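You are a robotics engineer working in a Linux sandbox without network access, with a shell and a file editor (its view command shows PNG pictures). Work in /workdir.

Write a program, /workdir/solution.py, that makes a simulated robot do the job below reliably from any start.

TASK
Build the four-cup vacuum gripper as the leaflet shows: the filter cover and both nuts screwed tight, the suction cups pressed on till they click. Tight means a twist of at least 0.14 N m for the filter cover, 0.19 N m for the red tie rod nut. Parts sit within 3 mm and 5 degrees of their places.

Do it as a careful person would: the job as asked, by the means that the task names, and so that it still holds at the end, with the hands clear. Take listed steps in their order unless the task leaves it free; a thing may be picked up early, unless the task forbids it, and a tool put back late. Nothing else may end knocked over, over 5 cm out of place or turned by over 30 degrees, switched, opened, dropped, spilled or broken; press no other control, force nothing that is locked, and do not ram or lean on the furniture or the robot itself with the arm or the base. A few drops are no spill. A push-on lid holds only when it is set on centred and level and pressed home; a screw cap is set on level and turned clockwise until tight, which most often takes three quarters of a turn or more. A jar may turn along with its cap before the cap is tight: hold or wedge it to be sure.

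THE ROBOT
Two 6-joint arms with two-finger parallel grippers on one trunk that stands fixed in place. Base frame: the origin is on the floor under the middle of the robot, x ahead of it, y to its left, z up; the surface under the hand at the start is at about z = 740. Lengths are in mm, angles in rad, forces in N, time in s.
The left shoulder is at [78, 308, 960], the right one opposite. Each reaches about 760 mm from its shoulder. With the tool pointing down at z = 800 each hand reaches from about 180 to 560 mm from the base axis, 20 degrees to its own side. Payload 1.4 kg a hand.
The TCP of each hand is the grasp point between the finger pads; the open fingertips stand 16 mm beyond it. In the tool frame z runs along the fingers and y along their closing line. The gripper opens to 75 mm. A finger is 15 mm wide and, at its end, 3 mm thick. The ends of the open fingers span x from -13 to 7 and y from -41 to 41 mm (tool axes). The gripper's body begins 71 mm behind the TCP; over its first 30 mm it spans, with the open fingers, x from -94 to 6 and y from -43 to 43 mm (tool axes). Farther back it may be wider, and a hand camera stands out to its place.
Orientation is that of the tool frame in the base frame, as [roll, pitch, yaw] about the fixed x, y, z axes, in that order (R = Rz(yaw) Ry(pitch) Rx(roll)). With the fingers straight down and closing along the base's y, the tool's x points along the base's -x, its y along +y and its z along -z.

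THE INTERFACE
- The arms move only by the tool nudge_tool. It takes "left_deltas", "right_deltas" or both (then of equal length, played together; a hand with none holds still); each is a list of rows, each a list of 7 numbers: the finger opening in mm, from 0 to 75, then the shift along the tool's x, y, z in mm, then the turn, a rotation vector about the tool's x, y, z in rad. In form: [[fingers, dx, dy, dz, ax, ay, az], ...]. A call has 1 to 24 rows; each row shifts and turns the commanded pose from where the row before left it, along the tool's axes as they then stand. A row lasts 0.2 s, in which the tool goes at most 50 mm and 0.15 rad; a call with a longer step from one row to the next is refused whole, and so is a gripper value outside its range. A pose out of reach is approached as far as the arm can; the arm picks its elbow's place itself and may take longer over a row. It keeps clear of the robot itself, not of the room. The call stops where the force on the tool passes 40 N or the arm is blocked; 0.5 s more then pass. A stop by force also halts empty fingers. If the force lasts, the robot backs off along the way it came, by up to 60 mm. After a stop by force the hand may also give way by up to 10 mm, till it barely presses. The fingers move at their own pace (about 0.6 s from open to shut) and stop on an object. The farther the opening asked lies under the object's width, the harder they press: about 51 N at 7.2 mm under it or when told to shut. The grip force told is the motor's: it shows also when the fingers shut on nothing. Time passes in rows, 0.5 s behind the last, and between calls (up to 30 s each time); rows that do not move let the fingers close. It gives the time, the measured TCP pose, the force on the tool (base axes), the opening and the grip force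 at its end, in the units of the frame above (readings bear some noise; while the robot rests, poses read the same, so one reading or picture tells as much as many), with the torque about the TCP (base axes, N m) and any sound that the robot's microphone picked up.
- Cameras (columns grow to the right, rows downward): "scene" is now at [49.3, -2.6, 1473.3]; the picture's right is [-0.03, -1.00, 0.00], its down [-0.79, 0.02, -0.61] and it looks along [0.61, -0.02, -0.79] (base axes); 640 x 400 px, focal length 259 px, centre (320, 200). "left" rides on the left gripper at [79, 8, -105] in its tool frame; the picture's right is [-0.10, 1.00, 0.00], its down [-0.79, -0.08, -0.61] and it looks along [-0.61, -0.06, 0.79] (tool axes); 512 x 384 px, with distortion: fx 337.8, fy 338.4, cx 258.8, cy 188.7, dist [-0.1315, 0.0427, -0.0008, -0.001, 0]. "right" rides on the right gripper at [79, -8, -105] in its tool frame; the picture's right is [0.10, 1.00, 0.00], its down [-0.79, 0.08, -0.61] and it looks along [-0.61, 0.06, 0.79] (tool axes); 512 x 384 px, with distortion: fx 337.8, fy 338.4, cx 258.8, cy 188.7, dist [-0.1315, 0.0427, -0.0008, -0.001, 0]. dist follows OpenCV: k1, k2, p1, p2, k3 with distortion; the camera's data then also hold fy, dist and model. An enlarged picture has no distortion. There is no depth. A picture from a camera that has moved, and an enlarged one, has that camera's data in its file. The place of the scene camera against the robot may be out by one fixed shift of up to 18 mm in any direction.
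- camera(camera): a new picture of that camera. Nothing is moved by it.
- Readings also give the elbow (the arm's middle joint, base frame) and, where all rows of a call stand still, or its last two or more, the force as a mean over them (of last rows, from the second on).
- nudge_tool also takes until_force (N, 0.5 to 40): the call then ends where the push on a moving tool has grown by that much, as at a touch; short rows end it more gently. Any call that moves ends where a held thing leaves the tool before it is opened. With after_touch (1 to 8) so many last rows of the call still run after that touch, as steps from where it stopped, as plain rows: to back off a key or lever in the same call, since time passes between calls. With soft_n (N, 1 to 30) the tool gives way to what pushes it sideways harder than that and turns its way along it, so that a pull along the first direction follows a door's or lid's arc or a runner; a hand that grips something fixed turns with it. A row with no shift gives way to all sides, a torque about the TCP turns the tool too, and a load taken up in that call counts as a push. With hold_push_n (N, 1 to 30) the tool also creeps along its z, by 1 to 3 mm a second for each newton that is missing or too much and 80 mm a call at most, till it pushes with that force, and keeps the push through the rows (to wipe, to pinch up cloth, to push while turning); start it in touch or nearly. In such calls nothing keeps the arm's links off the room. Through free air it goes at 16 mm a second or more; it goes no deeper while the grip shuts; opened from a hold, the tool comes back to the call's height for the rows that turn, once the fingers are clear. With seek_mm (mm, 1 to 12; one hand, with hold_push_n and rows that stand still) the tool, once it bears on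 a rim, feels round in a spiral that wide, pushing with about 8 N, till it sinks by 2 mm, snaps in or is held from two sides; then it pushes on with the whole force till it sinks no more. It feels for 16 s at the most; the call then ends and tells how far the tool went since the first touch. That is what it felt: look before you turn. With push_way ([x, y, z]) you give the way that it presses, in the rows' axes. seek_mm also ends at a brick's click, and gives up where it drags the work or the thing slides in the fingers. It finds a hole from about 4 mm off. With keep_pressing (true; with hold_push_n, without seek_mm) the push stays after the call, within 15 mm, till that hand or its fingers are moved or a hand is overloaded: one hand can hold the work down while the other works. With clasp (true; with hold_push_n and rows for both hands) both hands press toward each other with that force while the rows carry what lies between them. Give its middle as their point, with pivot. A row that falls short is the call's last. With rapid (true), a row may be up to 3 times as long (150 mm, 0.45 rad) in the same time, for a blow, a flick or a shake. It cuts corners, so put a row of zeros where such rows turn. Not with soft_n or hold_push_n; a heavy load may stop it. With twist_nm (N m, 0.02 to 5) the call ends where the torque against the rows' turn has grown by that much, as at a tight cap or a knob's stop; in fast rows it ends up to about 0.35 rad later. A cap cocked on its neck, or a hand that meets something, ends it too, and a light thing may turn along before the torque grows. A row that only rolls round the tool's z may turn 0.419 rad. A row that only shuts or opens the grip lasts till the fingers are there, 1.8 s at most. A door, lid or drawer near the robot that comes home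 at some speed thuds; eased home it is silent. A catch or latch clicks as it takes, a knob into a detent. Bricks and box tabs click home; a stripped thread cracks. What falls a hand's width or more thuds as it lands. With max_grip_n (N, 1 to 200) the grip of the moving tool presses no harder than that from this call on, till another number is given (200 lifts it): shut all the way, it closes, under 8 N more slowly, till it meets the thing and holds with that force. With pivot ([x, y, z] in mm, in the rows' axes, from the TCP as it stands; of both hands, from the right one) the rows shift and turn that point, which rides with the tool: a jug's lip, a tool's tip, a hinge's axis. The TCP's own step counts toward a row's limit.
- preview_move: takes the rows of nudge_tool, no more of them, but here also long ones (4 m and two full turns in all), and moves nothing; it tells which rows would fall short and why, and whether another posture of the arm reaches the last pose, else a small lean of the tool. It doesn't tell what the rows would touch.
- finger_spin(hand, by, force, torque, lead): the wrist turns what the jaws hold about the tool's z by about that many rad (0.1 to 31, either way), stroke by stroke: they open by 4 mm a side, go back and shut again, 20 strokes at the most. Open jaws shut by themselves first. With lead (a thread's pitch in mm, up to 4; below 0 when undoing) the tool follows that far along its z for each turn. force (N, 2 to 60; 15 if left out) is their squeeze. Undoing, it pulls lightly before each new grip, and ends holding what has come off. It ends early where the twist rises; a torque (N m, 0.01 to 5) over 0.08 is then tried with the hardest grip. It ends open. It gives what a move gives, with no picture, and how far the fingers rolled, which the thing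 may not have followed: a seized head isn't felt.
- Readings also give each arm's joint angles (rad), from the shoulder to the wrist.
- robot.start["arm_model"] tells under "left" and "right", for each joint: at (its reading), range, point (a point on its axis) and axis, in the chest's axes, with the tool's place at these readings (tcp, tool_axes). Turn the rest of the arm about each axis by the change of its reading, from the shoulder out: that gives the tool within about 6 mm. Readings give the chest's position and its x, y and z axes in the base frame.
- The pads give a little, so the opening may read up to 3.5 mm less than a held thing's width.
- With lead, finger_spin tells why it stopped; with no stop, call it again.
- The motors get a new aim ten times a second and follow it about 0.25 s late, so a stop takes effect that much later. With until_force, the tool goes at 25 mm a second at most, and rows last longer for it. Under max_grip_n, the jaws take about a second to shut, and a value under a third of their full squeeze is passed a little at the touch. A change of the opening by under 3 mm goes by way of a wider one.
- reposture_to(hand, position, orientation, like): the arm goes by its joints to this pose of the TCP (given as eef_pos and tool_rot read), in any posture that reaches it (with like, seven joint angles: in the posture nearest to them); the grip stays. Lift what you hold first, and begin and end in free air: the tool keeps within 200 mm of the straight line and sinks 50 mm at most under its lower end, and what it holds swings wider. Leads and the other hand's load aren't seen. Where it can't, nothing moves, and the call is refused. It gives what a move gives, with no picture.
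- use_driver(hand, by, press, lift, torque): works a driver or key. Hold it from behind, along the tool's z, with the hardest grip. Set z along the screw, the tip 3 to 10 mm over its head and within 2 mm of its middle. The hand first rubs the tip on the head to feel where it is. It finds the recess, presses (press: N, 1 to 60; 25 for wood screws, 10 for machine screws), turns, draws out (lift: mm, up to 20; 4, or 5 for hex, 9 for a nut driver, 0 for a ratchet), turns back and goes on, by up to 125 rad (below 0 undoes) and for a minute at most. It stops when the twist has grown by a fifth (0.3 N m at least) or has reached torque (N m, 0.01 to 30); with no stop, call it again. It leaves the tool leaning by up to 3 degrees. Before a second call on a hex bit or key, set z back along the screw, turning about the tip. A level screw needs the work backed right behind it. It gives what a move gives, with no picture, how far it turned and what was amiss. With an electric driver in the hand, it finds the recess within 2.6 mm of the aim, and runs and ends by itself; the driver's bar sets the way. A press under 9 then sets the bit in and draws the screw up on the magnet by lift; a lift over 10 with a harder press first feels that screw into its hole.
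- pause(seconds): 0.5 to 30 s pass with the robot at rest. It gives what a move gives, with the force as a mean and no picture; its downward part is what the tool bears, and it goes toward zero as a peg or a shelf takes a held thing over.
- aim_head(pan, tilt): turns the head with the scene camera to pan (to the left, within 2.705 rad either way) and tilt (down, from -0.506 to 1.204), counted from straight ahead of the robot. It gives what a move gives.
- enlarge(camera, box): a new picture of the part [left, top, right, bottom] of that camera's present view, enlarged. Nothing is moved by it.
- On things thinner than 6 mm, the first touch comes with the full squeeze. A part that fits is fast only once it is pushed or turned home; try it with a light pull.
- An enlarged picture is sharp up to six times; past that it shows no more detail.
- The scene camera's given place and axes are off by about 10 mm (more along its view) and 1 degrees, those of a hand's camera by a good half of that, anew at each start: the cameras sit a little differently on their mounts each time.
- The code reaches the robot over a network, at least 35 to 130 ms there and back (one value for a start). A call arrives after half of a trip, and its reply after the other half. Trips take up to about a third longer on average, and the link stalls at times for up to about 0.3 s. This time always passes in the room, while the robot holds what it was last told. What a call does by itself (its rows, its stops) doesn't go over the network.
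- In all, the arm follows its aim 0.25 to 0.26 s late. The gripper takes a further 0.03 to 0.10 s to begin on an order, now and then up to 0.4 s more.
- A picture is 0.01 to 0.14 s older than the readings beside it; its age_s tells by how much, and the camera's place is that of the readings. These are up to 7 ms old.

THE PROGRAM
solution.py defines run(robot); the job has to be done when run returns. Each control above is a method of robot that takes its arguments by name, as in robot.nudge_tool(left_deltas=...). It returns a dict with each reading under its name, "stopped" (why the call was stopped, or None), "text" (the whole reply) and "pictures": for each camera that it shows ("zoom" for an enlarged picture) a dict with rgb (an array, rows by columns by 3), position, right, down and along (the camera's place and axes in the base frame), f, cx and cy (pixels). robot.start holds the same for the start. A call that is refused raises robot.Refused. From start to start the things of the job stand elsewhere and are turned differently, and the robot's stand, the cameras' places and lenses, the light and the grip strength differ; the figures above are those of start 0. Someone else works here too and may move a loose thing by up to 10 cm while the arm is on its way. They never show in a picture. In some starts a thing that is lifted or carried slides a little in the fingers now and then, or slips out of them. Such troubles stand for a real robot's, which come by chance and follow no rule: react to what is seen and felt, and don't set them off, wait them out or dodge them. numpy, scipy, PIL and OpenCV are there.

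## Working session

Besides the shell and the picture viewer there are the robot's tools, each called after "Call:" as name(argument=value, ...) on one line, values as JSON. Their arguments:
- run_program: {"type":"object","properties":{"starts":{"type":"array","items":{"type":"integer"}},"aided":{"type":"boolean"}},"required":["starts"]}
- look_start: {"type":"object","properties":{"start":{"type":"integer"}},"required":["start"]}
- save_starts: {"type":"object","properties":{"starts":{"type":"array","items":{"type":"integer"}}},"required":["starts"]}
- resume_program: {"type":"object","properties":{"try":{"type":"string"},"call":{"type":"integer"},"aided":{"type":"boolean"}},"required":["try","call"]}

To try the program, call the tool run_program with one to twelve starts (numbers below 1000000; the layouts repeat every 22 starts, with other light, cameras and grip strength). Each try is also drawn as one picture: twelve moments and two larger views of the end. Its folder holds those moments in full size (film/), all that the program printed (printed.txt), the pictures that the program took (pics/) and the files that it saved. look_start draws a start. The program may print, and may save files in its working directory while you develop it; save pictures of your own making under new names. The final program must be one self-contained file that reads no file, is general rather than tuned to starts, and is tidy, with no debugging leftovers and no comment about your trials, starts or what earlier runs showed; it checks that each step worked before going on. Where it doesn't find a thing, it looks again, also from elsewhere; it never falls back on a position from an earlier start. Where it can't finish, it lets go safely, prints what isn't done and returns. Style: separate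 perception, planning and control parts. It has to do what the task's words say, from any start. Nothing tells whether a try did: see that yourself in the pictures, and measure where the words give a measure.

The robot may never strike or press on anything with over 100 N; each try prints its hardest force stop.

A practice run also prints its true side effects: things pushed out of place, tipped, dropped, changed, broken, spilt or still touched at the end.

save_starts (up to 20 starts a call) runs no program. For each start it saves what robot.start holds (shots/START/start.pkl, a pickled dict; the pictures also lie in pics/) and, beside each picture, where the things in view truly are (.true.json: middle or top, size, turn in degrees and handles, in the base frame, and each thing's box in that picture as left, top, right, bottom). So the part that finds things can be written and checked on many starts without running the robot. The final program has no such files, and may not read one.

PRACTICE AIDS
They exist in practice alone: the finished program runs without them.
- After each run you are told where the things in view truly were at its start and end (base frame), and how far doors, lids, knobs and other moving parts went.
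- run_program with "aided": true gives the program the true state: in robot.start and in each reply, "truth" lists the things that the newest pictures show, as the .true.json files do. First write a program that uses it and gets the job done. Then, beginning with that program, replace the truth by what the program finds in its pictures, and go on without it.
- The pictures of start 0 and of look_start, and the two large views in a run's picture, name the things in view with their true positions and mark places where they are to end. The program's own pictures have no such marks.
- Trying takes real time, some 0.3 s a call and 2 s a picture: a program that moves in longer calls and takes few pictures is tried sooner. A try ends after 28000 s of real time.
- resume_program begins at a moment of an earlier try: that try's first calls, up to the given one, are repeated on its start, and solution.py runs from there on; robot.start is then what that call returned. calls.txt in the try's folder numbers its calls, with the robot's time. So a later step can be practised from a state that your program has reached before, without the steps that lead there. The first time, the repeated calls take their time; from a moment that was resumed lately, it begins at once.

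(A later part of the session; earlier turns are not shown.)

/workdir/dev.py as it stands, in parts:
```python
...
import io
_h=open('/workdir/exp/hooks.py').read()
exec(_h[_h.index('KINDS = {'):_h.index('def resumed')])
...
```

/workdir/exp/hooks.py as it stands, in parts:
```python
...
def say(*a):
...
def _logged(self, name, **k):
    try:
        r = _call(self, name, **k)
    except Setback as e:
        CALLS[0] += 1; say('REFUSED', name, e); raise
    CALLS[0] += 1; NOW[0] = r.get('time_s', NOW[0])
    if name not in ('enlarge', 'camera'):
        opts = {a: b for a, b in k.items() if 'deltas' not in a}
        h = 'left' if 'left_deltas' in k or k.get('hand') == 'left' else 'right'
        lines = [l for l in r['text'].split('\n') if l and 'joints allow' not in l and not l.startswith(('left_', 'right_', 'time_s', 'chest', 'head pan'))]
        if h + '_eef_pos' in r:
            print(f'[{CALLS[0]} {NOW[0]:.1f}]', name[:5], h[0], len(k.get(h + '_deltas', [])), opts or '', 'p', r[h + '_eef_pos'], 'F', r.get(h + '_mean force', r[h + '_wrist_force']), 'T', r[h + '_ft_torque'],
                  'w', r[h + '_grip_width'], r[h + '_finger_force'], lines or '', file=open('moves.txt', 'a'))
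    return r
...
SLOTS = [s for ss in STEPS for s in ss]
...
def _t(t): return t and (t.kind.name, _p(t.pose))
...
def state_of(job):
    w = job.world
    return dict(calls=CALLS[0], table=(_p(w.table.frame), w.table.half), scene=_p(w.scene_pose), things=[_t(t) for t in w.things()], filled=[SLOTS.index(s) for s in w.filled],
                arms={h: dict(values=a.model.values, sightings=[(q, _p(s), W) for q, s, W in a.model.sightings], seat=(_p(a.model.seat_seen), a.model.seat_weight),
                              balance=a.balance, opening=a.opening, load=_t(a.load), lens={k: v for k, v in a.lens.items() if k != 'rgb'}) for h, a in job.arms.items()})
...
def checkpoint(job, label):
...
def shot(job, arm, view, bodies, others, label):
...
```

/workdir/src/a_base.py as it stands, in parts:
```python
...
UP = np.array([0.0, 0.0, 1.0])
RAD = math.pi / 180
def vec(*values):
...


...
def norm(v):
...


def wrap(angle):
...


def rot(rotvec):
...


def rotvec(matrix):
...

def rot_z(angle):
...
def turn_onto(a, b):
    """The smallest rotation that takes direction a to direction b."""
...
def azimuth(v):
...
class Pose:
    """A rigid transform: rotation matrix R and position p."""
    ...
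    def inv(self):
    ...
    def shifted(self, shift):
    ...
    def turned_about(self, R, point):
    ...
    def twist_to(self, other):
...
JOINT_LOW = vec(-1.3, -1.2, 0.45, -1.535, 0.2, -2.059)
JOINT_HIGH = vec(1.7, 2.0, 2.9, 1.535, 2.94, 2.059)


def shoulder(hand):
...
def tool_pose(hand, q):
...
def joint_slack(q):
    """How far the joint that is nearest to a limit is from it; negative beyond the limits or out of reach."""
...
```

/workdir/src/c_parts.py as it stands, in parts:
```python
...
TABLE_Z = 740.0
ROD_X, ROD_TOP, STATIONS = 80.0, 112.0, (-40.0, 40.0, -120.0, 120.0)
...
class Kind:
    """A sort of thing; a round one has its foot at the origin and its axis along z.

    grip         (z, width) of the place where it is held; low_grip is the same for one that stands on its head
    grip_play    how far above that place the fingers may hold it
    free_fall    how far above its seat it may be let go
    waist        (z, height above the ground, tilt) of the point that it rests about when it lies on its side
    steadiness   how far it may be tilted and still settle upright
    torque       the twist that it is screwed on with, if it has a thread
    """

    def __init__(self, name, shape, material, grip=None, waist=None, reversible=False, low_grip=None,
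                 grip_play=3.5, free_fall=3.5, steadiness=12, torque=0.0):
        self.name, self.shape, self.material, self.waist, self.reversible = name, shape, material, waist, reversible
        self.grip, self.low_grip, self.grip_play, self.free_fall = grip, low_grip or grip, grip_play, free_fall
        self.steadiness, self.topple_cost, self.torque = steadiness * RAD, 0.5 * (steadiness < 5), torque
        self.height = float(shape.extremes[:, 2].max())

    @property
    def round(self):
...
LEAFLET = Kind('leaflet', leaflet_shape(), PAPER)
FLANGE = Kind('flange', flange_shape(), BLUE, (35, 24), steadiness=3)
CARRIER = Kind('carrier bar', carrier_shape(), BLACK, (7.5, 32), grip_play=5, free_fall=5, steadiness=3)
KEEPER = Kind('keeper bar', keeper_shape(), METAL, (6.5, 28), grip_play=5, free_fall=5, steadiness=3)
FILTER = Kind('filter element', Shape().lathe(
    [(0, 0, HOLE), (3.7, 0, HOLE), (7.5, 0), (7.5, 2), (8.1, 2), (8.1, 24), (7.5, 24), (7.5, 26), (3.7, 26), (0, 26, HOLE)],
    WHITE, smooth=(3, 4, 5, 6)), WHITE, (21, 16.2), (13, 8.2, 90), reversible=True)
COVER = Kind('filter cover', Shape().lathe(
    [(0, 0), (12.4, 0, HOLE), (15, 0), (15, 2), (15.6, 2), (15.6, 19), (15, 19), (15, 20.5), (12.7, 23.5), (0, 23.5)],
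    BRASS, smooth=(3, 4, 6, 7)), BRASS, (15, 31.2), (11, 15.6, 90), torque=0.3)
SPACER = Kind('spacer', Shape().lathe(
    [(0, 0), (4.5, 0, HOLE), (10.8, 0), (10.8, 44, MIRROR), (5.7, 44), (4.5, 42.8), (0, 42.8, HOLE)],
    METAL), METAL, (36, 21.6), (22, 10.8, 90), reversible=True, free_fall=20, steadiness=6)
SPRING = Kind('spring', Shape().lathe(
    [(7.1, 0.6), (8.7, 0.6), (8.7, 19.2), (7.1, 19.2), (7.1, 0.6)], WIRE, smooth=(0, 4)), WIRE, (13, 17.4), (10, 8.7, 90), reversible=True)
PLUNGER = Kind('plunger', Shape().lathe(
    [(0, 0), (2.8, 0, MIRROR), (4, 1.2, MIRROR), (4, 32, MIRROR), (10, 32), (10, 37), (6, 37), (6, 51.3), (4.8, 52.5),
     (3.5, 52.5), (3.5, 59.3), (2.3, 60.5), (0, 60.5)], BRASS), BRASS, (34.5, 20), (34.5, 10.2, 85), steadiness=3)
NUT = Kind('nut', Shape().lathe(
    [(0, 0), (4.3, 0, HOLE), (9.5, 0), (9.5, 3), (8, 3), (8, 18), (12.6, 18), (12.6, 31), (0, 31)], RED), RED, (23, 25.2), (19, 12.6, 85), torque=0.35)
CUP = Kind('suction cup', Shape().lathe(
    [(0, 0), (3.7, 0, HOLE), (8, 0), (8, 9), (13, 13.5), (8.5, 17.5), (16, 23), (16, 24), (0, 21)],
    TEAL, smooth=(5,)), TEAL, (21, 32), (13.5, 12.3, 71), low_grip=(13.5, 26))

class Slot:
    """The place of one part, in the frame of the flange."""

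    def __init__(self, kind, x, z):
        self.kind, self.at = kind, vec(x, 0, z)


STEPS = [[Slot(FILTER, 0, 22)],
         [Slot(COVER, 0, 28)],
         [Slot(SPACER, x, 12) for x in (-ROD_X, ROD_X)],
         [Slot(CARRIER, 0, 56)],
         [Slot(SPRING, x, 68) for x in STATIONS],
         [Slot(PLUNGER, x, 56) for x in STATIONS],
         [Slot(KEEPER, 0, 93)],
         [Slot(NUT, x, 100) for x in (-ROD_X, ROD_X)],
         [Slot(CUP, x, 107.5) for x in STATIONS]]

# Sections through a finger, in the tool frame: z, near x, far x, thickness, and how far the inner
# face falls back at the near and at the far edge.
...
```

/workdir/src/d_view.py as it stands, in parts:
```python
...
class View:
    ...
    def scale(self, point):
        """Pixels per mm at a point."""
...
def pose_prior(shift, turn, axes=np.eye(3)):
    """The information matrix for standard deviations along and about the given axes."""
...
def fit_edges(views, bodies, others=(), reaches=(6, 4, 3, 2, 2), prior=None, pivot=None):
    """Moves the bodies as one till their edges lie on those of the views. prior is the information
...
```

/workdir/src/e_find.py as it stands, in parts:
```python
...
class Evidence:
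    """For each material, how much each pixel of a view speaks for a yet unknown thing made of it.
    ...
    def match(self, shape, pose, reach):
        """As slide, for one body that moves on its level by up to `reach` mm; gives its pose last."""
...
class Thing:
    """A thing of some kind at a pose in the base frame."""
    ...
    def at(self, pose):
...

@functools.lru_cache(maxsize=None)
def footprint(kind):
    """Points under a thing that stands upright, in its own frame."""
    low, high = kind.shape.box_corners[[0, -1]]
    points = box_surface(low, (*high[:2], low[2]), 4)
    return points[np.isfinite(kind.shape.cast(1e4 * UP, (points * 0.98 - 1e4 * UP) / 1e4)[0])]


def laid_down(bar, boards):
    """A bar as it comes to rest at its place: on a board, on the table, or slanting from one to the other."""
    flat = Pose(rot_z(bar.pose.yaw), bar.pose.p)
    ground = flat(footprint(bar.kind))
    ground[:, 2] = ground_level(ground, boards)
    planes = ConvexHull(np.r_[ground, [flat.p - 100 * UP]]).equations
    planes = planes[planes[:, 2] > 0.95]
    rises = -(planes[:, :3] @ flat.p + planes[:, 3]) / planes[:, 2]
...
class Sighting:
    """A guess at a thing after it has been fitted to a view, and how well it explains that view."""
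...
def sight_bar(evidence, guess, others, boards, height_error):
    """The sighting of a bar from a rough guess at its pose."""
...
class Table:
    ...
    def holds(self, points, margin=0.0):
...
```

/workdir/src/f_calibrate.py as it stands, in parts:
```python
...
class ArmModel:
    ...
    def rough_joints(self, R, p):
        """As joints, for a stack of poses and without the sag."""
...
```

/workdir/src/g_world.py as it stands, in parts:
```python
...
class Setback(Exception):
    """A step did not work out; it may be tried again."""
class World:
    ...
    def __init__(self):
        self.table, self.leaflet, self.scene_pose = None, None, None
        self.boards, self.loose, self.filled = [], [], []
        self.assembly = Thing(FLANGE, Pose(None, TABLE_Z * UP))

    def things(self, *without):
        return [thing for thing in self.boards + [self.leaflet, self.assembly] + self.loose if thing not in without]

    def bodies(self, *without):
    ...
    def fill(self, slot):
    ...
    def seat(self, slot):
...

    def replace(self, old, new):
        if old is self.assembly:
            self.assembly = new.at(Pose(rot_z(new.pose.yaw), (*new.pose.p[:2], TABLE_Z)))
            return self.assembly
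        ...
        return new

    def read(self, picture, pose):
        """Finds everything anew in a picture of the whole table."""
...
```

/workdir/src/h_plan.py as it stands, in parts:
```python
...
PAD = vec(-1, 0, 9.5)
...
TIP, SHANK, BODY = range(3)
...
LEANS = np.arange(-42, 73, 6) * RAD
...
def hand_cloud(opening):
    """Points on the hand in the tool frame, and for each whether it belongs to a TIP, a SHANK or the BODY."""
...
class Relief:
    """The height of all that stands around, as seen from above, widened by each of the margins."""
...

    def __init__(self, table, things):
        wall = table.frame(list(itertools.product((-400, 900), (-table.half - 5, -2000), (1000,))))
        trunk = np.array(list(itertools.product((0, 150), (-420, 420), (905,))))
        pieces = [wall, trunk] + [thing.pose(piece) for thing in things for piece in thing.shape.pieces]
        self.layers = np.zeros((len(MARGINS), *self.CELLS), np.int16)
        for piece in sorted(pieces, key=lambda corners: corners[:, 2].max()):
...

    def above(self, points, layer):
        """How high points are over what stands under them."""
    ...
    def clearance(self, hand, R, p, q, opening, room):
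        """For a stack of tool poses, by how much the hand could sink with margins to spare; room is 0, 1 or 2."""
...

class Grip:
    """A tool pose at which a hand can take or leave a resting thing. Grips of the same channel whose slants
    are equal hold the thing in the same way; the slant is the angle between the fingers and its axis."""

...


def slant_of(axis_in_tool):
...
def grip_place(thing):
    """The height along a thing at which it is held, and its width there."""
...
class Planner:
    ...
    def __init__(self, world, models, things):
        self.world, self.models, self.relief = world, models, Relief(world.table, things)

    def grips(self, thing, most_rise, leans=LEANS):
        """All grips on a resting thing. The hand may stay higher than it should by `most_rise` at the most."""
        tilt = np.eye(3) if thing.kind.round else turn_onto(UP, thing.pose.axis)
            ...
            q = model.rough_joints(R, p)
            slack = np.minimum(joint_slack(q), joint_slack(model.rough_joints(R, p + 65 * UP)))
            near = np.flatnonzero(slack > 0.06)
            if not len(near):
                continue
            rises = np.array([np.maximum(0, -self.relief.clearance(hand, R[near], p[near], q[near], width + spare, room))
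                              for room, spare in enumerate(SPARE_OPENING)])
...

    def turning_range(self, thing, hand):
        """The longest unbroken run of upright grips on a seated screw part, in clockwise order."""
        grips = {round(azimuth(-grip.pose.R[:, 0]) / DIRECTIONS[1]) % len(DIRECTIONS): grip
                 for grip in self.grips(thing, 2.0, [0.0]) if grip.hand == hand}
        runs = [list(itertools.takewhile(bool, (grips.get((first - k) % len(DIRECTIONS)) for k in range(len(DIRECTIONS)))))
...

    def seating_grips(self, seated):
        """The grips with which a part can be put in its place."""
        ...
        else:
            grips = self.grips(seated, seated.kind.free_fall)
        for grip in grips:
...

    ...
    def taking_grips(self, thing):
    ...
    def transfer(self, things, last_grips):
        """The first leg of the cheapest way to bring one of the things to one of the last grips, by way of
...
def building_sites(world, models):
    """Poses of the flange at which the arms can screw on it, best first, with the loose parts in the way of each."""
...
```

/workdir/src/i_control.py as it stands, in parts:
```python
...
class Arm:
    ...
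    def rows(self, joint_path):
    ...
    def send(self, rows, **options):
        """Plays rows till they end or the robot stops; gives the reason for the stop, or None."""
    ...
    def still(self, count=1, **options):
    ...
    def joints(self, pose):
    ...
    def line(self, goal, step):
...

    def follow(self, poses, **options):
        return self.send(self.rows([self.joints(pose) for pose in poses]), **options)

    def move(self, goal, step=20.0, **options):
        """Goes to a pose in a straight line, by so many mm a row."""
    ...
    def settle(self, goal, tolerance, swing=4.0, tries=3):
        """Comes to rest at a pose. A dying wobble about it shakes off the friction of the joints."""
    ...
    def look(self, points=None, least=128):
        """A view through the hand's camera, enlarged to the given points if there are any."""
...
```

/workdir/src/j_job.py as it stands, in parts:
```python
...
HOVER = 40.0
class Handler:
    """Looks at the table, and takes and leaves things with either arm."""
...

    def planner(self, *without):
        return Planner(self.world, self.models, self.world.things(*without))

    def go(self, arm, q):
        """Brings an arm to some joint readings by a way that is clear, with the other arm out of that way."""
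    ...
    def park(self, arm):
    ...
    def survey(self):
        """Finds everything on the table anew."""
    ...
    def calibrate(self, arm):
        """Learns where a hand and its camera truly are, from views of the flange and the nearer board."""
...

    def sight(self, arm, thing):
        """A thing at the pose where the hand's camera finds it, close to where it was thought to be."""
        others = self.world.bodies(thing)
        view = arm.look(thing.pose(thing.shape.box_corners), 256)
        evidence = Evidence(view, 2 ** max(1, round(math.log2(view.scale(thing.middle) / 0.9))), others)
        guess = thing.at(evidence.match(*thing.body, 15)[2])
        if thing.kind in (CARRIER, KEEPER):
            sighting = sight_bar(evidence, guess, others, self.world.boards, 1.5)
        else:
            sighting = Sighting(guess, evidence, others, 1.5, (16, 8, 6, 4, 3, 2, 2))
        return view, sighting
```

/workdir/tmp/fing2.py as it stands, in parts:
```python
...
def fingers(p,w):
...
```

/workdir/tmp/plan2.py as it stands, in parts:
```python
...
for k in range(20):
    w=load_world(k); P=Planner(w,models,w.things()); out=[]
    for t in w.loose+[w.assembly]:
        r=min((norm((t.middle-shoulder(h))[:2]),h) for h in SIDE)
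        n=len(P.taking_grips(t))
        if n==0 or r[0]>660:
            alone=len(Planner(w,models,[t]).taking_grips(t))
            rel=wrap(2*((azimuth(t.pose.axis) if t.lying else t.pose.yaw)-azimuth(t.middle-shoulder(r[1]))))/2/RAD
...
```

View /workdir/tmp/a.png

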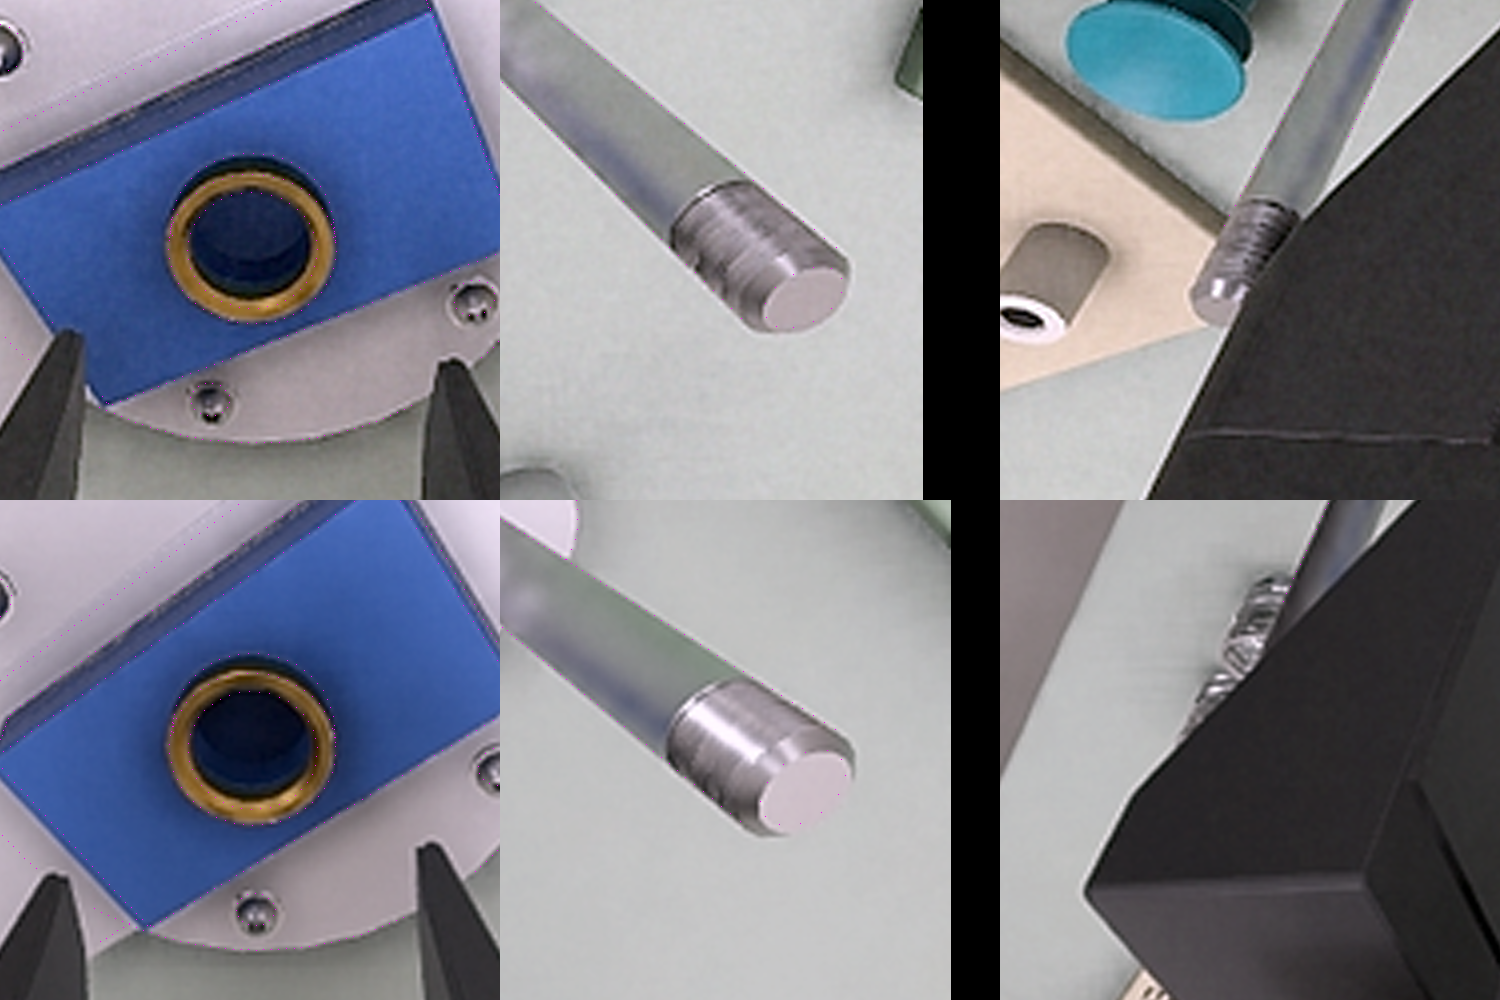

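```bash
cd /workdir && python3 - <<'EOF'
p='/workdir/src/c_parts.py'; s=open(p).read()
a=s.index('class Slot:'); b=s.index('# Sections through')
s=s[:a]+'''class Slot:
    """The place of one part in the frame of the flange, and the height from which on it is a close fit."""

    def __init__(self, kind, x, z, mouth):
        self.kind, self.at, self.depth = kind, vec(x, 0, z), mouth - z


STEPS = [[Slot(FILTER, 0, 22, 35)],
         [Slot(COVER, 0, 28, 35)],
         [Slot(SPACER, x, 12, ROD_TOP) for x in (-ROD_X, ROD_X)],
         [Slot(CARRIER, 0, 56, ROD_TOP)],
         [Slot(SPRING, x, 68, 74) for x in STATIONS],
         [Slot(PLUNGER, x, 56, 74) for x in STATIONS],
         [Slot(KEEPER, 0, 93, ROD_TOP)],
         [Slot(NUT, x, 100, ROD_TOP) for x in (-ROD_X, ROD_X)],
         [Slot(CUP, x, 107.5, 116.5) for x in STATIONS]]

'''+s[b:]
s=s.replace("""    torque       the twist that it is screwed on with, if it has a thread
""","""    torque       the twist that it is screwed on with, if it has a thread
    squeeze      the force that it is held with
    weight       in N, where it bends the arm
""")
s=s.replace("steadiness=12, torque=0.0):","steadiness=12, torque=0.0, squeeze=20.0, weight=0.0):")
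s=s.replace("        self.height = float(","        self.squeeze, self.weight = squeeze, weight\n        self.height = float(")
s=s.replace("(35, 24), steadiness=3)","(35, 24), steadiness=3, squeeze=60.0, weight=6.9)")
s=s.replace("(7.5, 32), grip_play=5, free_fall=5, steadiness=3)","(7.5, 32), grip_play=5, free_fall=5, steadiness=3, squeeze=60.0, weight=1.5)")
s=s.replace("(6.5, 28), grip_play=5, free_fall=5, steadiness=3)","(6.5, 28), grip_play=5, free_fall=5, steadiness=3, squeeze=60.0, weight=0.8)")
open(p,'w').write(s)

p='/workdir/src/a_base.py'; s=open(p).read()
s=s.replace("JOINT_HIGH = vec(1.7, 2.0, 2.9, 1.535, 2.94, 2.059)\n","JOINT_HIGH = vec(1.7, 2.0, 2.9, 1.535, 2.94, 2.059)\nJOINT_STIFFNESS = vec(80, 80, 80, 10, 10, 10)\n")
s+='''

def giving(hand, q, force):
    """How far the soft joints give way under a force at the TCP."""
    jacobian = np.array([tool_pose(hand, q + 1e-3 * step).p - tool_pose(hand, q).p for step in np.eye(6)])
    return jacobian @ force / JOINT_STIFFNESS
'''
open(p,'w').write(s)

p='/workdir/src/h_plan.py'; s=open(p).read()
s=s.replace('''    def __init__(self, table, things):
        wall = table.frame(list(itertools.product((-400, 900), (-table.half - 5, -2000), (1000,))))
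        trunk = np.array(list(itertools.product((0, 150), (-420, 420), (905,))))
        pieces = [wall, trunk] + [thing.pose(piece) for thing in things for piece in thing.shape.pieces]
''','''    def __init__(self, things, pieces=()):
        pieces = list(pieces) + [thing.pose(piece) for thing in things for piece in thing.shape.pieces]
''')
s=s.replace('''class Grip:
''','''@functools.lru_cache(maxsize=None)
def own_relief(kind):
    thing = Thing(kind, Pose(None, (500, 0, TABLE_Z)))
    return thing.pose, Relief([thing])


def clears_itself(thing, R, p):
    """For a stack of tool poses, whether the body of the hand stays off the long thing that it holds."""
    pose, relief = own_relief(thing.kind)
    points, level = hand_cloud(0)
    return relief.above((pose * thing.pose.inv())(points[level == BODY] @ R.transpose(0, 2, 1) + p[:, None]), 1).min(1) > 1


class Grip:
''')
s=s.replace('''        self.world, self.models, self.relief = world, models, Relief(world.table, things)
''','''        wall = world.table.frame(list(itertools.product((-400, 900), (-world.table.half - 5, -2000), (1000,))))
        trunk = np.array(list(itertools.product((0, 150), (-420, 420), (905,))))
        self.world, self.models, self.relief = world, models, Relief(things, [wall, trunk])
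''')
s=s.replace('''    def grips(self, thing, most_rise, leans=LEANS):
        """All grips on a resting thing. The hand may stay higher than it should by `most_rise` at the most."""''','''    def grips(self, thing, most_rise, lift=60.0, leans=LEANS):
        """All grips on a resting thing from which the hand can rise by `lift`. It may have to stay higher
        than it should, by `most_rise` at the most."""''')
s=s.replace("model.rough_joints(R, p + 65 * UP)","model.rough_joints(R, p + lift * UP)")
s=s.replace('''            near = np.flatnonzero(slack > 0.06)
''','''            near = np.flatnonzero(slack > 0.06)
            if not thing.kind.round:
                near = near[clears_itself(thing, R[near], p[near])]
''')
s=s.replace("self.grips(thing, 2.0, [0.0])","self.grips(thing, 2.0, 40.0, [0.0])")
s=s.replace("def seating_grips(self, seated):","def seating_grips(self, seated, depth=0.0):")
s=s.replace("self.grips(seated, seated.kind.free_fall)","self.grips(seated, seated.kind.free_fall, depth + 45)")
open(p,'w').write(s)

p='/workdir/src/i_control.py'; s=open(p).read()
s=s.replace('''    def follow(self, poses, **options):
        return self.send(self.rows([self.joints(pose) for pose in poses]), **options)
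''','''    def follow(self, poses, burden=0.0, **options):
        """Goes through some poses. It aims higher for a burden (N) that it takes on at the start."""
        path = [self.joints(pose) for pose in poses]
        return self.send(self.rows([q + giving(self.hand, q, burden * UP) for q in path]), **options)
''')
open(p,'w').write(s)

p='/workdir/src/j_job.py'; s=open(p).read()
a=s.index('    def sight(self')
s=s[:a]+'''    def sight(self, arm, thing):
        """A thing at the pose where the hand's camera finds it, close to where it was thought to be."""
        others = self.world.bodies(thing)
        view = arm.look(thing.pose(thing.shape.box_corners), 256)
        evidence = Evidence(view, 2 ** max(1, round(math.log2(view.scale(thing.middle) / 0.9))), others)
        guess = thing.at(evidence.match(*thing.body, 15)[2])
        if thing.kind in (CARRIER, KEEPER):
            sighting = sight_bar(evidence, guess, others, self.world.boards, 1.5)
        else:
            sighting = Sighting(guess, evidence, others, 1.0, (16, 8, 6, 4, 3, 2, 2))
        shot(self, arm, view, [sighting.thing.body], others, 'sight')  #dev
        say('sight', thing.kind.name, round(sighting.fit.support, 2), round(float(sighting.share), 2), tw(thing.pose, sighting.thing.pose))  #dev
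        if sighting.share < 0.22 or sighting.fit.support < 0.35:
            raise Lost(f'the {thing.kind.name} is not where it was')
        return self.world.replace(thing, sighting.thing)

    def take(self, thing, grip):
        """Picks a thing up with the grip that comes closest to the planned one."""
        arm, kind = self.arms[grip.hand], thing.kind
        arm.opening = grip.opening
        self.go(arm, arm.joints(grip.pose.shifted(HOVER * UP)))
        thing = self.sight(arm, thing)
        alike = [other for other in self.planner(thing).taking_grips(thing)
                 if other.channel == grip.channel and abs(wrap(other.slant - grip.slant)) < 4 * RAD]
        grip = min(alike, key=lambda other: norm(other.pose.twist_to(grip.pose)[3:]), default=None)
        if grip is None or norm(arm.pose.twist_to(grip.pose)[3:]) > 0.3:
            raise Setback(f'the {kind.name} needs another grip')
        arm.opening = grip.opening
        top = thing.pose(thing.shape.extremes)[:, 2].max() if kind.round else 0.0
        arm.settle(grip.pose.shifted(max(10.0, top + 5 - grip.pose((0, 0, 16))[2]) * UP), 0.7)
        arm.move(grip.pose, 8)
        say('at grip', tw(arm.pose, grip.pose))  #dev
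        if norm(arm.pose.p - grip.pose.p) > 1.0:
            arm.settle(grip.pose, 1.0, 2.0, 1)
            say('at grip', tw(arm.pose, grip.pose))  #dev
        arm.grip(0.0, max_grip_n=kind.squeeze)
        arm.load = pinched(grip.thing.at(arm.pose.inv() * grip.thing.pose))
        self.world.remove(thing)
        say('width', arm.width, grip_place(thing)[1])  #dev
        if abs(arm.width - grip_place(thing)[1]) > 4:
            self.let_go(arm, grip.opening)
            raise Lost(f'the fingers missed the {kind.name}')
        arm.move(arm.pose.shifted(HOVER * UP), 8, burden=kind.weight)
        self.inspect(arm)
        return arm

    def inspect(self, arm, view=None, loose=True):
        """Finds how the load lies in the fingers."""
        load, tool = arm.load, arm.pose
        if arm.width < grip_place(load)[1] - 8:
            self.let_go(arm, 30.0)
            raise Lost(f'the {load.kind.name} has slipped out of the fingers')
        held = load.at(tool * load.pose)
        view = view or arm.look(held.pose(held.shape.box_corners), 170)
        prior = pose_prior((1.5, 0.5, 1.2), (0.02, 0.08, 0.02), tool.R)
        fit = fit_edges([view], [held.body], self.world.bodies(), (24, 16, 12, 8, 6, 4, 3, 2, 2)[0 if loose else 3:], prior, tool(PAD))
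        arm.load = load.at(tool.inv() * fit.motion * held.pose)
        shot(self, arm, view, [(held.shape, tool * arm.load.pose)], [], 'load')  #dev
        pad = Pose(None, grip_place(load)[0] * UP)  #dev
        say('load', round(fit.support, 2), fit.count, tw(load.pose * pad, arm.load.pose * pad), 'at', (arm.load.pose * pad).p, arm.width)  #dev

    def let_go(self, arm, opening, rise=HOVER):
        arm.grip(min(75.0, opening))
        arm.load = None
        arm.move(arm.pose.shifted(rise * UP), 10)

    def lower(self, arm, goal, beyond, burden=0.0):
        """Goes down to a pose and aims so much beyond it, then stops pressing. Gives how far it stayed above it."""
        aim = goal.shifted(-beyond * UP)
        arm.follow(arm.line(aim, 4) + [aim])
        reached = arm.pose
        say('lowered', tw(reached, goal), 'F', arm.read('wrist_force'))  #dev
        slack = aim.p[2] - reached.p[2]
        arm.follow([reached.shifted(-min(0.0, slack + 1.5) * UP)], burden=-burden)
        return float(reached.p[2] - goal.p[2])

    def put_down(self, arm, grip):
        """Leaves the load on the table, as near to the resting pose of the planned grip as the hand allows."""
        kind, planner, load = arm.load.kind, self.planner(), arm.load
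        held = grip.pose * load.pose
        righting = rotvec(turn_onto(held.axis, grip.thing.pose.axis))
        for share in (1.0, 0.6, 0.3, 0.0):
            pose = Pose(rot(share * righting) @ grip.pose.R, grip.pose.p)
            rest = load.at(pose * load.pose)
            pose = pose.shifted((grip.thing.middle - rest.middle) * (1, 1, 0) + (TABLE_Z - rest.pose(load.shape.extremes)[:, 2].min()) * UP)
            q = arm.model.joints(pose)
            rise = -planner.relief.clearance(arm.hand, pose.R[None], pose.p[None], q[None], grip.opening, 0)[0] if joint_slack(q) > 0 else 99
            if rise < 2.0:
                break
        say('put down', share, rise)  #dev
        pose = pose.shifted(max(0.0, rise - 1.5) * UP)
        self.go(arm, arm.joints(pose.shifted(20 * UP)))
        arm.settle(pose.shifted(8 * UP), 1.0)
        self.lower(arm, pose, 2.0 if rise < 1.5 else 0.0, kind.weight)
        rest = load.at(arm.pose * load.pose)
        self.let_go(arm, grip.opening)
        settled = Pose(turn_onto(rest.pose.axis, grip.thing.pose.axis) @ rest.pose.R, grip.thing.pose.p)
        return self.sight(arm, self.world.add(load.at(settled)))

    def find_assembly(self, arm, view):
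        """The pose of the assembly as a view shows it; whatever is amiss with the model of the arm is part of it."""
        assembly = self.world.assembly
        others = self.world.bodies(assembly) + ([(arm.load.shape, arm.pose * arm.load.pose)] if arm.load else [])
        fit = fit_edges([view], [assembly.body], others, (16, 12, 8, 6, 4, 3, 2, 2), pose_prior((5, 5, 2.5), (0.02, 0.02, 0.05)))
        seen = fit.motion * assembly.pose
        shot(self, arm, view, [(assembly.shape, seen)], others, 'assembly')  #dev
        say('assembly', round(fit.support, 2), fit.count, tw(assembly.pose, seen))  #dev
        self.world.replace(assembly, assembly.at(seen))
        return seen

    def aim(self, arm, slot, frame):
        """The tool pose that has the load in its place, turned no more than need be."""
        held = arm.pose * arm.load.pose
        if slot.kind.round:
            R = turn_onto(held.axis, frame.axis) @ held.R
        else:
            R = max((frame.R, frame.R @ rot_z(math.pi)), key=lambda R: R[:, 0] @ held.R[:, 0])
        return Pose(R, frame(slot.at)) * arm.load.pose.inv()

    def offer(self, arm, slot, grip):
        """Brings the load in line with its place, just above the mouth. Gives the tool pose that seats it."""
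        self.go(arm, arm.joints(grip.pose.shifted((slot.depth + 32) * UP)))
        for height in (18.0, 3.5, 3.5):
            view = arm.look()
            frame = self.find_assembly(arm, view)
            self.inspect(arm, None if slot.kind.round else view, False)
            seated = self.aim(arm, slot, frame)
            goal = seated.shifted((slot.depth + height) * frame.axis)
            say('offer', height, tw(arm.pose, goal))  #dev
            arm.settle(goal, 0.35, 3.0)
            say('settled', tw(arm.pose, goal))  #dev
        return seated


class Lost(Setback):
    """Something is not where it was thought to be."""


def pinched(load):
    """A load as the closing fingers leave it: midway between them and square to their pads."""
    point = load.pose(grip_place(load)[0] * UP)
    if load.kind in (CARRIER, KEEPER):
        across = load.pose.R[:, 1]
        turn = turn_onto(across, vec(0, math.copysign(1, across[1]), 0))
    else:
        turn = turn_onto(load.pose.axis, load.pose.axis * (1, 0, 1))
    return load.at(load.pose.turned_about(turn, point).shifted((0, -point[1], 0)))
'''
s=s.replace("    def planner(self, *without):","    def planner(self, *without):")
open(p,'w').write(s)

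p='/workdir/src/g_world.py'; s=open(p).read()
a=s.index('    def replace(self'); b=s.index('    def read(self')
s=s[:a]+'''    def remove(self, thing):
        self.loose = [other for other in self.loose if other is not thing]
        self.carried = thing is self.assembly

    def add(self, thing):
        if thing.kind is FLANGE:
            self.assembly, self.carried = thing.at(Pose(rot_z(thing.pose.yaw), (*thing.pose.p[:2], TABLE_Z))), False
            return self.assembly
        self.loose.append(thing)
        return thing

    def replace(self, old, new):
        self.remove(old)
        return self.add(new)

'''+s[b:]
s=s.replace("self.assembly = Thing(FLANGE, Pose(None, TABLE_Z * UP))","self.assembly, self.carried = Thing(FLANGE, Pose(None, TABLE_Z * UP)), False")
s=s.replace("return [thing for thing in self.boards + [self.leaflet, self.assembly] + self.loose if thing not in without]","standing = self.boards + [self.leaflet] + [self.assembly] * (not self.carried) + self.loose\n        return [thing for thing in standing if thing not in without]")
open(p,'w').write(s)
p='/workdir/exp/hooks.py'; s=open(p).read()
s=s.replace("things=[_t(t) for t in w.things()]","things=[_t(t) for t in w.boards + [w.leaflet, w.assembly] + w.loose]")
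s+='''def tw(a, b):
    t = a.twist_to(b); return f'{t[:3].round(2)} {(t[3:] / RAD).round(1)}'
'''
open(p,'w').write(s)
EOF
cat > exp/e7.py <<'EOF'

import traceback
def desc(g): return f"{g.hand[0]} dir{round(azimuth(-g.pose.R[:,0])/RAD)} lean{round(slant_of(g.pose.R.T@UP)/RAD)} open{g.opening}"
def fetch(job,kind,goalf,things=None):
    for leg in range(4):
        w=job.world; things=things or [t for t in w.loose if t.kind is kind]
        P=job.planner(*([] if kind.round else things)); goals=goalf(P); best=P.transfer(things,goals)
        if best is None: raise Setback('no plan')
        c,t,a,b=best; say('PLAN',kind.name,t.middle,desc(a),'>',desc(b),round(c,1),'final' if b in goals else 'stop')
        arm=job.take(t,a)
        if b in goals: return arm,b
        things=[job.put_down(arm,b)]
def verify(job,arm,slot):
    w=job.world; frame=job.find_assembly(arm,arm.look()); t=Thing(slot.kind,frame*Pose(None,slot.at))
    v=arm.look(t.pose(t.shape.box_corners),200); f=fit_edges([v],[t.body],[(w.assembly.shape,frame)],(32,24,16,12,8,6,4,3,2,2),pose_prior((.5,.5,6),(.02,.02,.01)))
    shot(job,arm,v,[(t.shape,f.motion*t.pose)],[(w.assembly.shape,frame)],'verify'); say('VERIFY',slot.kind.name,round(f.support,2),(frame.inv()*f.motion*t.pose).p,(f.motion*t.pose).axis)
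def screw(job,arm,slot,seated):
    run=job.planner().turning_range(job.world.seat(slot),arm.hand); span=min(len(run)-1,8)*15; say('span',span)
    arm.grip(0.0,max_grip_n=10.0); total=0
    axis=(seated*arm.load.pose); start=arm.pose
    for stroke in range(8):
        for k in range(int(span/30)):
            p0=arm.pose; goal=start.turned_about(rot(-axis.axis*30*RAD*(k+1)),axis.p); goal=goal.shifted((p0.p[2]-goal.p[2])*UP)
            arm.follow(arm.line(goal,20)+[goal]*2,burden=-3.0 if k==0 else 0.0); total+=30
            say('turn',total,'z',round((arm.pose*arm.load.pose).p[2]-740,2),tw(arm.pose,goal),'T',arm.read('ft_torque'),'F',arm.read('wrist_force'),arm.width)
            tight=arm.read('ft_torque')[2]>0.2
            if tight: break
        arm.follow([arm.pose],burden=3.0); z=arm.pose.p[2]
        arm.grip(slot.kind.grip[1]+8)
        if tight: break
        start=start.shifted((z-start.p[2])*UP); arm.move(start,30); arm.settle(start,0.6,2,1); arm.grip(0.0,max_grip_n=10.0)
def run(robot):
    job=Handler(robot); job.survey(); w=job.world
    for a in job.arms.values(): job.calibrate(a)
    site=[s for s in building_sites(w,job.models) if not s[2]][0][1]
    arm,b=fetch(job,FLANGE,lambda P:P.seating_grips(site),[w.assembly]); job.put_down(arm,b)
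    for slot in SLOTS:
        checkpoint(job,f'before {slot.kind.name} {slot.at}')
        for attempt in range(2):
          try:
            arm,b=fetch(job,slot.kind,lambda P:P.seating_grips(w.seat(slot),slot.depth))
            seated=job.offer(arm,slot,b); rise=max(0,b.pose.p[2]-(w.seat(slot).pose((0,0,slot.kind.grip[0]))-b.pose.R@PAD)[2]); say('rise',rise)
            short=job.lower(arm,seated.shifted((rise if rise>3.5 else 0)*UP),0 if rise>3.5 else 6); say('SHORT',slot.kind.name,round(short,1))
            if slot.kind.torque: screw(job,arm,slot,seated)
            if slot.kind is CUP:
                for f in (5,10,15,20):
                    arm.still(5,hold_push_n=f,push_way=[float(x) for x in -arm.pose.R[2]]); say('push',f,tw(arm.pose,seated),arm.read('wrist_force'))
            job.let_go(arm,b.opening,HOVER+(slot.depth-40 if slot.depth>40 else 0)); verify(job,arm,slot); break
          except Exception as e:
            say('FAILED',traceback.format_exc()[-500:])
            if any(a.load for a in job.arms.values()): return
            job.survey()
        w.fill(slot)
    checkpoint(job,'end')
    for a in job.arms.values(): job.park(a)
EOF
./mk.sh src/*.py exp/hooks.py exp/e7.py; sed -i 's/P=Planner(w,models,w.things()); out=\[\]/out=[]/; s/n=len(P.taking_grips(t))/n=len(Planner(w,models,w.things(t)).taking_grips(t))/; s/Planner(w,models,\[t\])/Planner(w,models,[])/; /^import pickle/,$d' tmp/plan2.py; ./py tmp/plan2.py
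```

```text
0 
1 suct [708. -83.] r683 n0/5 | nut [ 724. -167.] r677 n2/6 | spri [ 768. -225.] r712 n0/0
2 suct [ 737. -192.] r685 n0/4
3 spac [679.  56.] r665 n2/18
4 nutv [ 736. -420.] r686 n0/0 | spac [713. -26.] r708 n0/4
5 
6 
7 
8 spri [650.  53.] r639 n0/10
9 keep [648. 270.] r589 n0/0 rel-87
10 
11 suct [ 719. -208.] r666 n0/10
12 
13 
14 keep [661.  92.] r636 n0/0 rel-69 | nut [ 740. -403.] r688 n0/4 | spri [ 722. -481.] r686 n0/0
15 suct [ 717. -120.] r681 n2/6 | spri [685. -22.] r684 n2/2 | spri [ 760. -285.] r700 n0/0
16 
17 
18 
19 
```

Call:
run_program(starts=[5,7])

```text
start 5: the program ran to its end; ended at 487 s after 301 calls; force stops 0; side effects: vg carrier is still touched; picture: runs/014_start5/film.png
truly, at the start (base frame, mm): gripper flange middle [432.0, -20.0, 796.0], turned -89.0 degrees; filter element middle [293.0, 40.0, 753.0], turned -61.0 degrees; spacer tube middle [568.0, 65.0, 762.0], turned -19.0 degrees; spacer tube middle [267.0, -33.0, 762.0], turned 58.0 degrees; carrier bar middle [442.0, 370.0, 766.0], turned -5.0 degrees; keeper bar middle [351.0, 262.0, 752.0], turned -176.0 degrees; coil spring middle [499.0, -557.0, 750.0], turned 86.0 degrees; cup plunger middle [440.0, -349.0, 778.0], turned -173.0 degrees; coil spring middle [656.0, -362.0, 750.0], turned -56.0 degrees; cup plunger middle [361.0, -456.0, 778.0], turned 18.0 degrees; coil spring middle [530.0, -410.0, 758.0], turned -141.0 degrees; cup plunger middle [591.0, -122.0, 770.0], turned 58.0 degrees; coil spring middle [224.0, -428.0, 750.0], turned 102.0 degrees; cup plunger middle [632.0, -495.0, 770.0], turned 18.0 degrees; filter cover middle [326.0, 96.0, 752.0], turned 53.0 degrees; red tie rod nut middle [275.0, -291.0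, 763.0], turned 76.0 degrees
truly, at the end (base frame, mm): gripper flange middle [396.0, 40.0, 796.0], turned -90.0 degrees; filter element middle [396.0, 39.0, 773.0], turned -75.0 degrees; spacer tube middle [396.0, 120.0, 774.0], turned -19.0 degrees; spacer tube middle [396.0, -40.0, 774.0], turned -2.0 degrees; carrier bar middle [398.0, 37.0, 870.0], turned -90.0 degrees; keeper bar middle [351.0, 262.0, 752.0], turned -176.0 degrees; coil spring middle [499.0, -557.0, 750.0], turned 86.0 degrees; cup plunger middle [440.0, -349.0, 778.0], turned -173.0 degrees; coil spring middle [656.0, -362.0, 750.0], turned -56.0 degrees; cup plunger middle [361.0, -456.0, 778.0], turned 18.0 degrees; coil spring middle [530.0, -410.0, 758.0], turned -141.0 degrees; cup plunger middle [591.0, -122.0, 770.0], turned 58.0 degrees; coil spring middle [224.0, -428.0, 750.0], turned 102.0 degrees; cup plunger middle [632.0, -495.0, 770.0], turned 18.0 degrees; filter cover middle [396.0, 40.0, 782.0], turned 110.0 degrees; red tie rod nut middle [275.0, -291.0, 763.0], turned 76.0 degrees

start 7: the program ran to its end; ended at 515 s after 324 calls; force stops 0; side effects: vg carrier is still touched; picture: runs/014_start7/film.png
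truly, at the start (base frame, mm): gripper flange middle [446.0, 91.0, 796.0], turned 13.0 degrees; spacer tube middle [431.0, 485.0, 762.0], turned -79.0 degrees; spacer tube middle [598.0, 266.0, 770.0], turned -98.0 degrees; carrier bar middle [545.0, 406.0, 766.0], turned -178.0 degrees; keeper bar middle [485.0, 358.0, 752.0], turned 1.0 degrees; coil spring middle [338.0, -58.0, 750.0], turned 94.0 degrees; cup plunger middle [396.0, -126.0, 770.0], turned 75.0 degrees; coil spring middle [576.0, -419.0, 750.0], turned 40.0 degrees; cup plunger middle [421.0, -322.0, 778.0], turned -52.0 degrees; coil spring middle [365.0, -306.0, 758.0], turned -166.0 degrees; cup plunger middle [479.0, -95.0, 770.0], turned 10.0 degrees; coil spring middle [340.0, -97.0, 750.0], turned -173.0 degrees; cup plunger middle [595.0, -42.0, 770.0], turned 90.0 degrees; filter cover middle [550.0, -20.0, 752.0], turned 174.0 degrees; red tie rod nut middle [442.0, -45.0, 755.0], turned -142.0 degrees; red tie rod nut middle [642.0, -19.0, 755.0], turned 4.0 degrees
truly, at the end (base frame, mm): gripper flange middle [362.0, 119.0, 796.0], turned -108.0 degrees; spacer tube middle [387.0, 195.0, 774.0], turned 161.0 degrees; spacer tube middle [337.0, 43.0, 774.0], turned -117.0 degrees; carrier bar middle [362.0, 121.0, 870.0], turned 67.0 degrees; keeper bar middle [485.0, 358.0, 752.0], turned 1.0 degrees; coil spring middle [338.0, -58.0, 750.0], turned 94.0 degrees; cup plunger middle [396.0, -126.0, 770.0], turned 75.0 degrees; coil spring middle [576.0, -419.0, 750.0], turned 40.0 degrees; cup plunger middle [421.0, -322.0, 778.0], turned -52.0 degrees; coil spring middle [365.0, -306.0, 758.0], turned -166.0 degrees; cup plunger middle [479.0, -95.0, 770.0], turned 10.0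 degrees; coil spring middle [340.0, -97.0, 750.0], turned -173.0 degrees; cup plunger middle [595.0, -42.0, 770.0], turned 90.0 degrees; filter cover middle [362.0, 119.0, 782.0], turned 91.0 degrees; red tie rod nut middle [442.0, -45.0, 755.0], turned -142.0 degrees; red tie rod nut middle [642.0, -19.0, 755.0], turned 4.0 degrees
```

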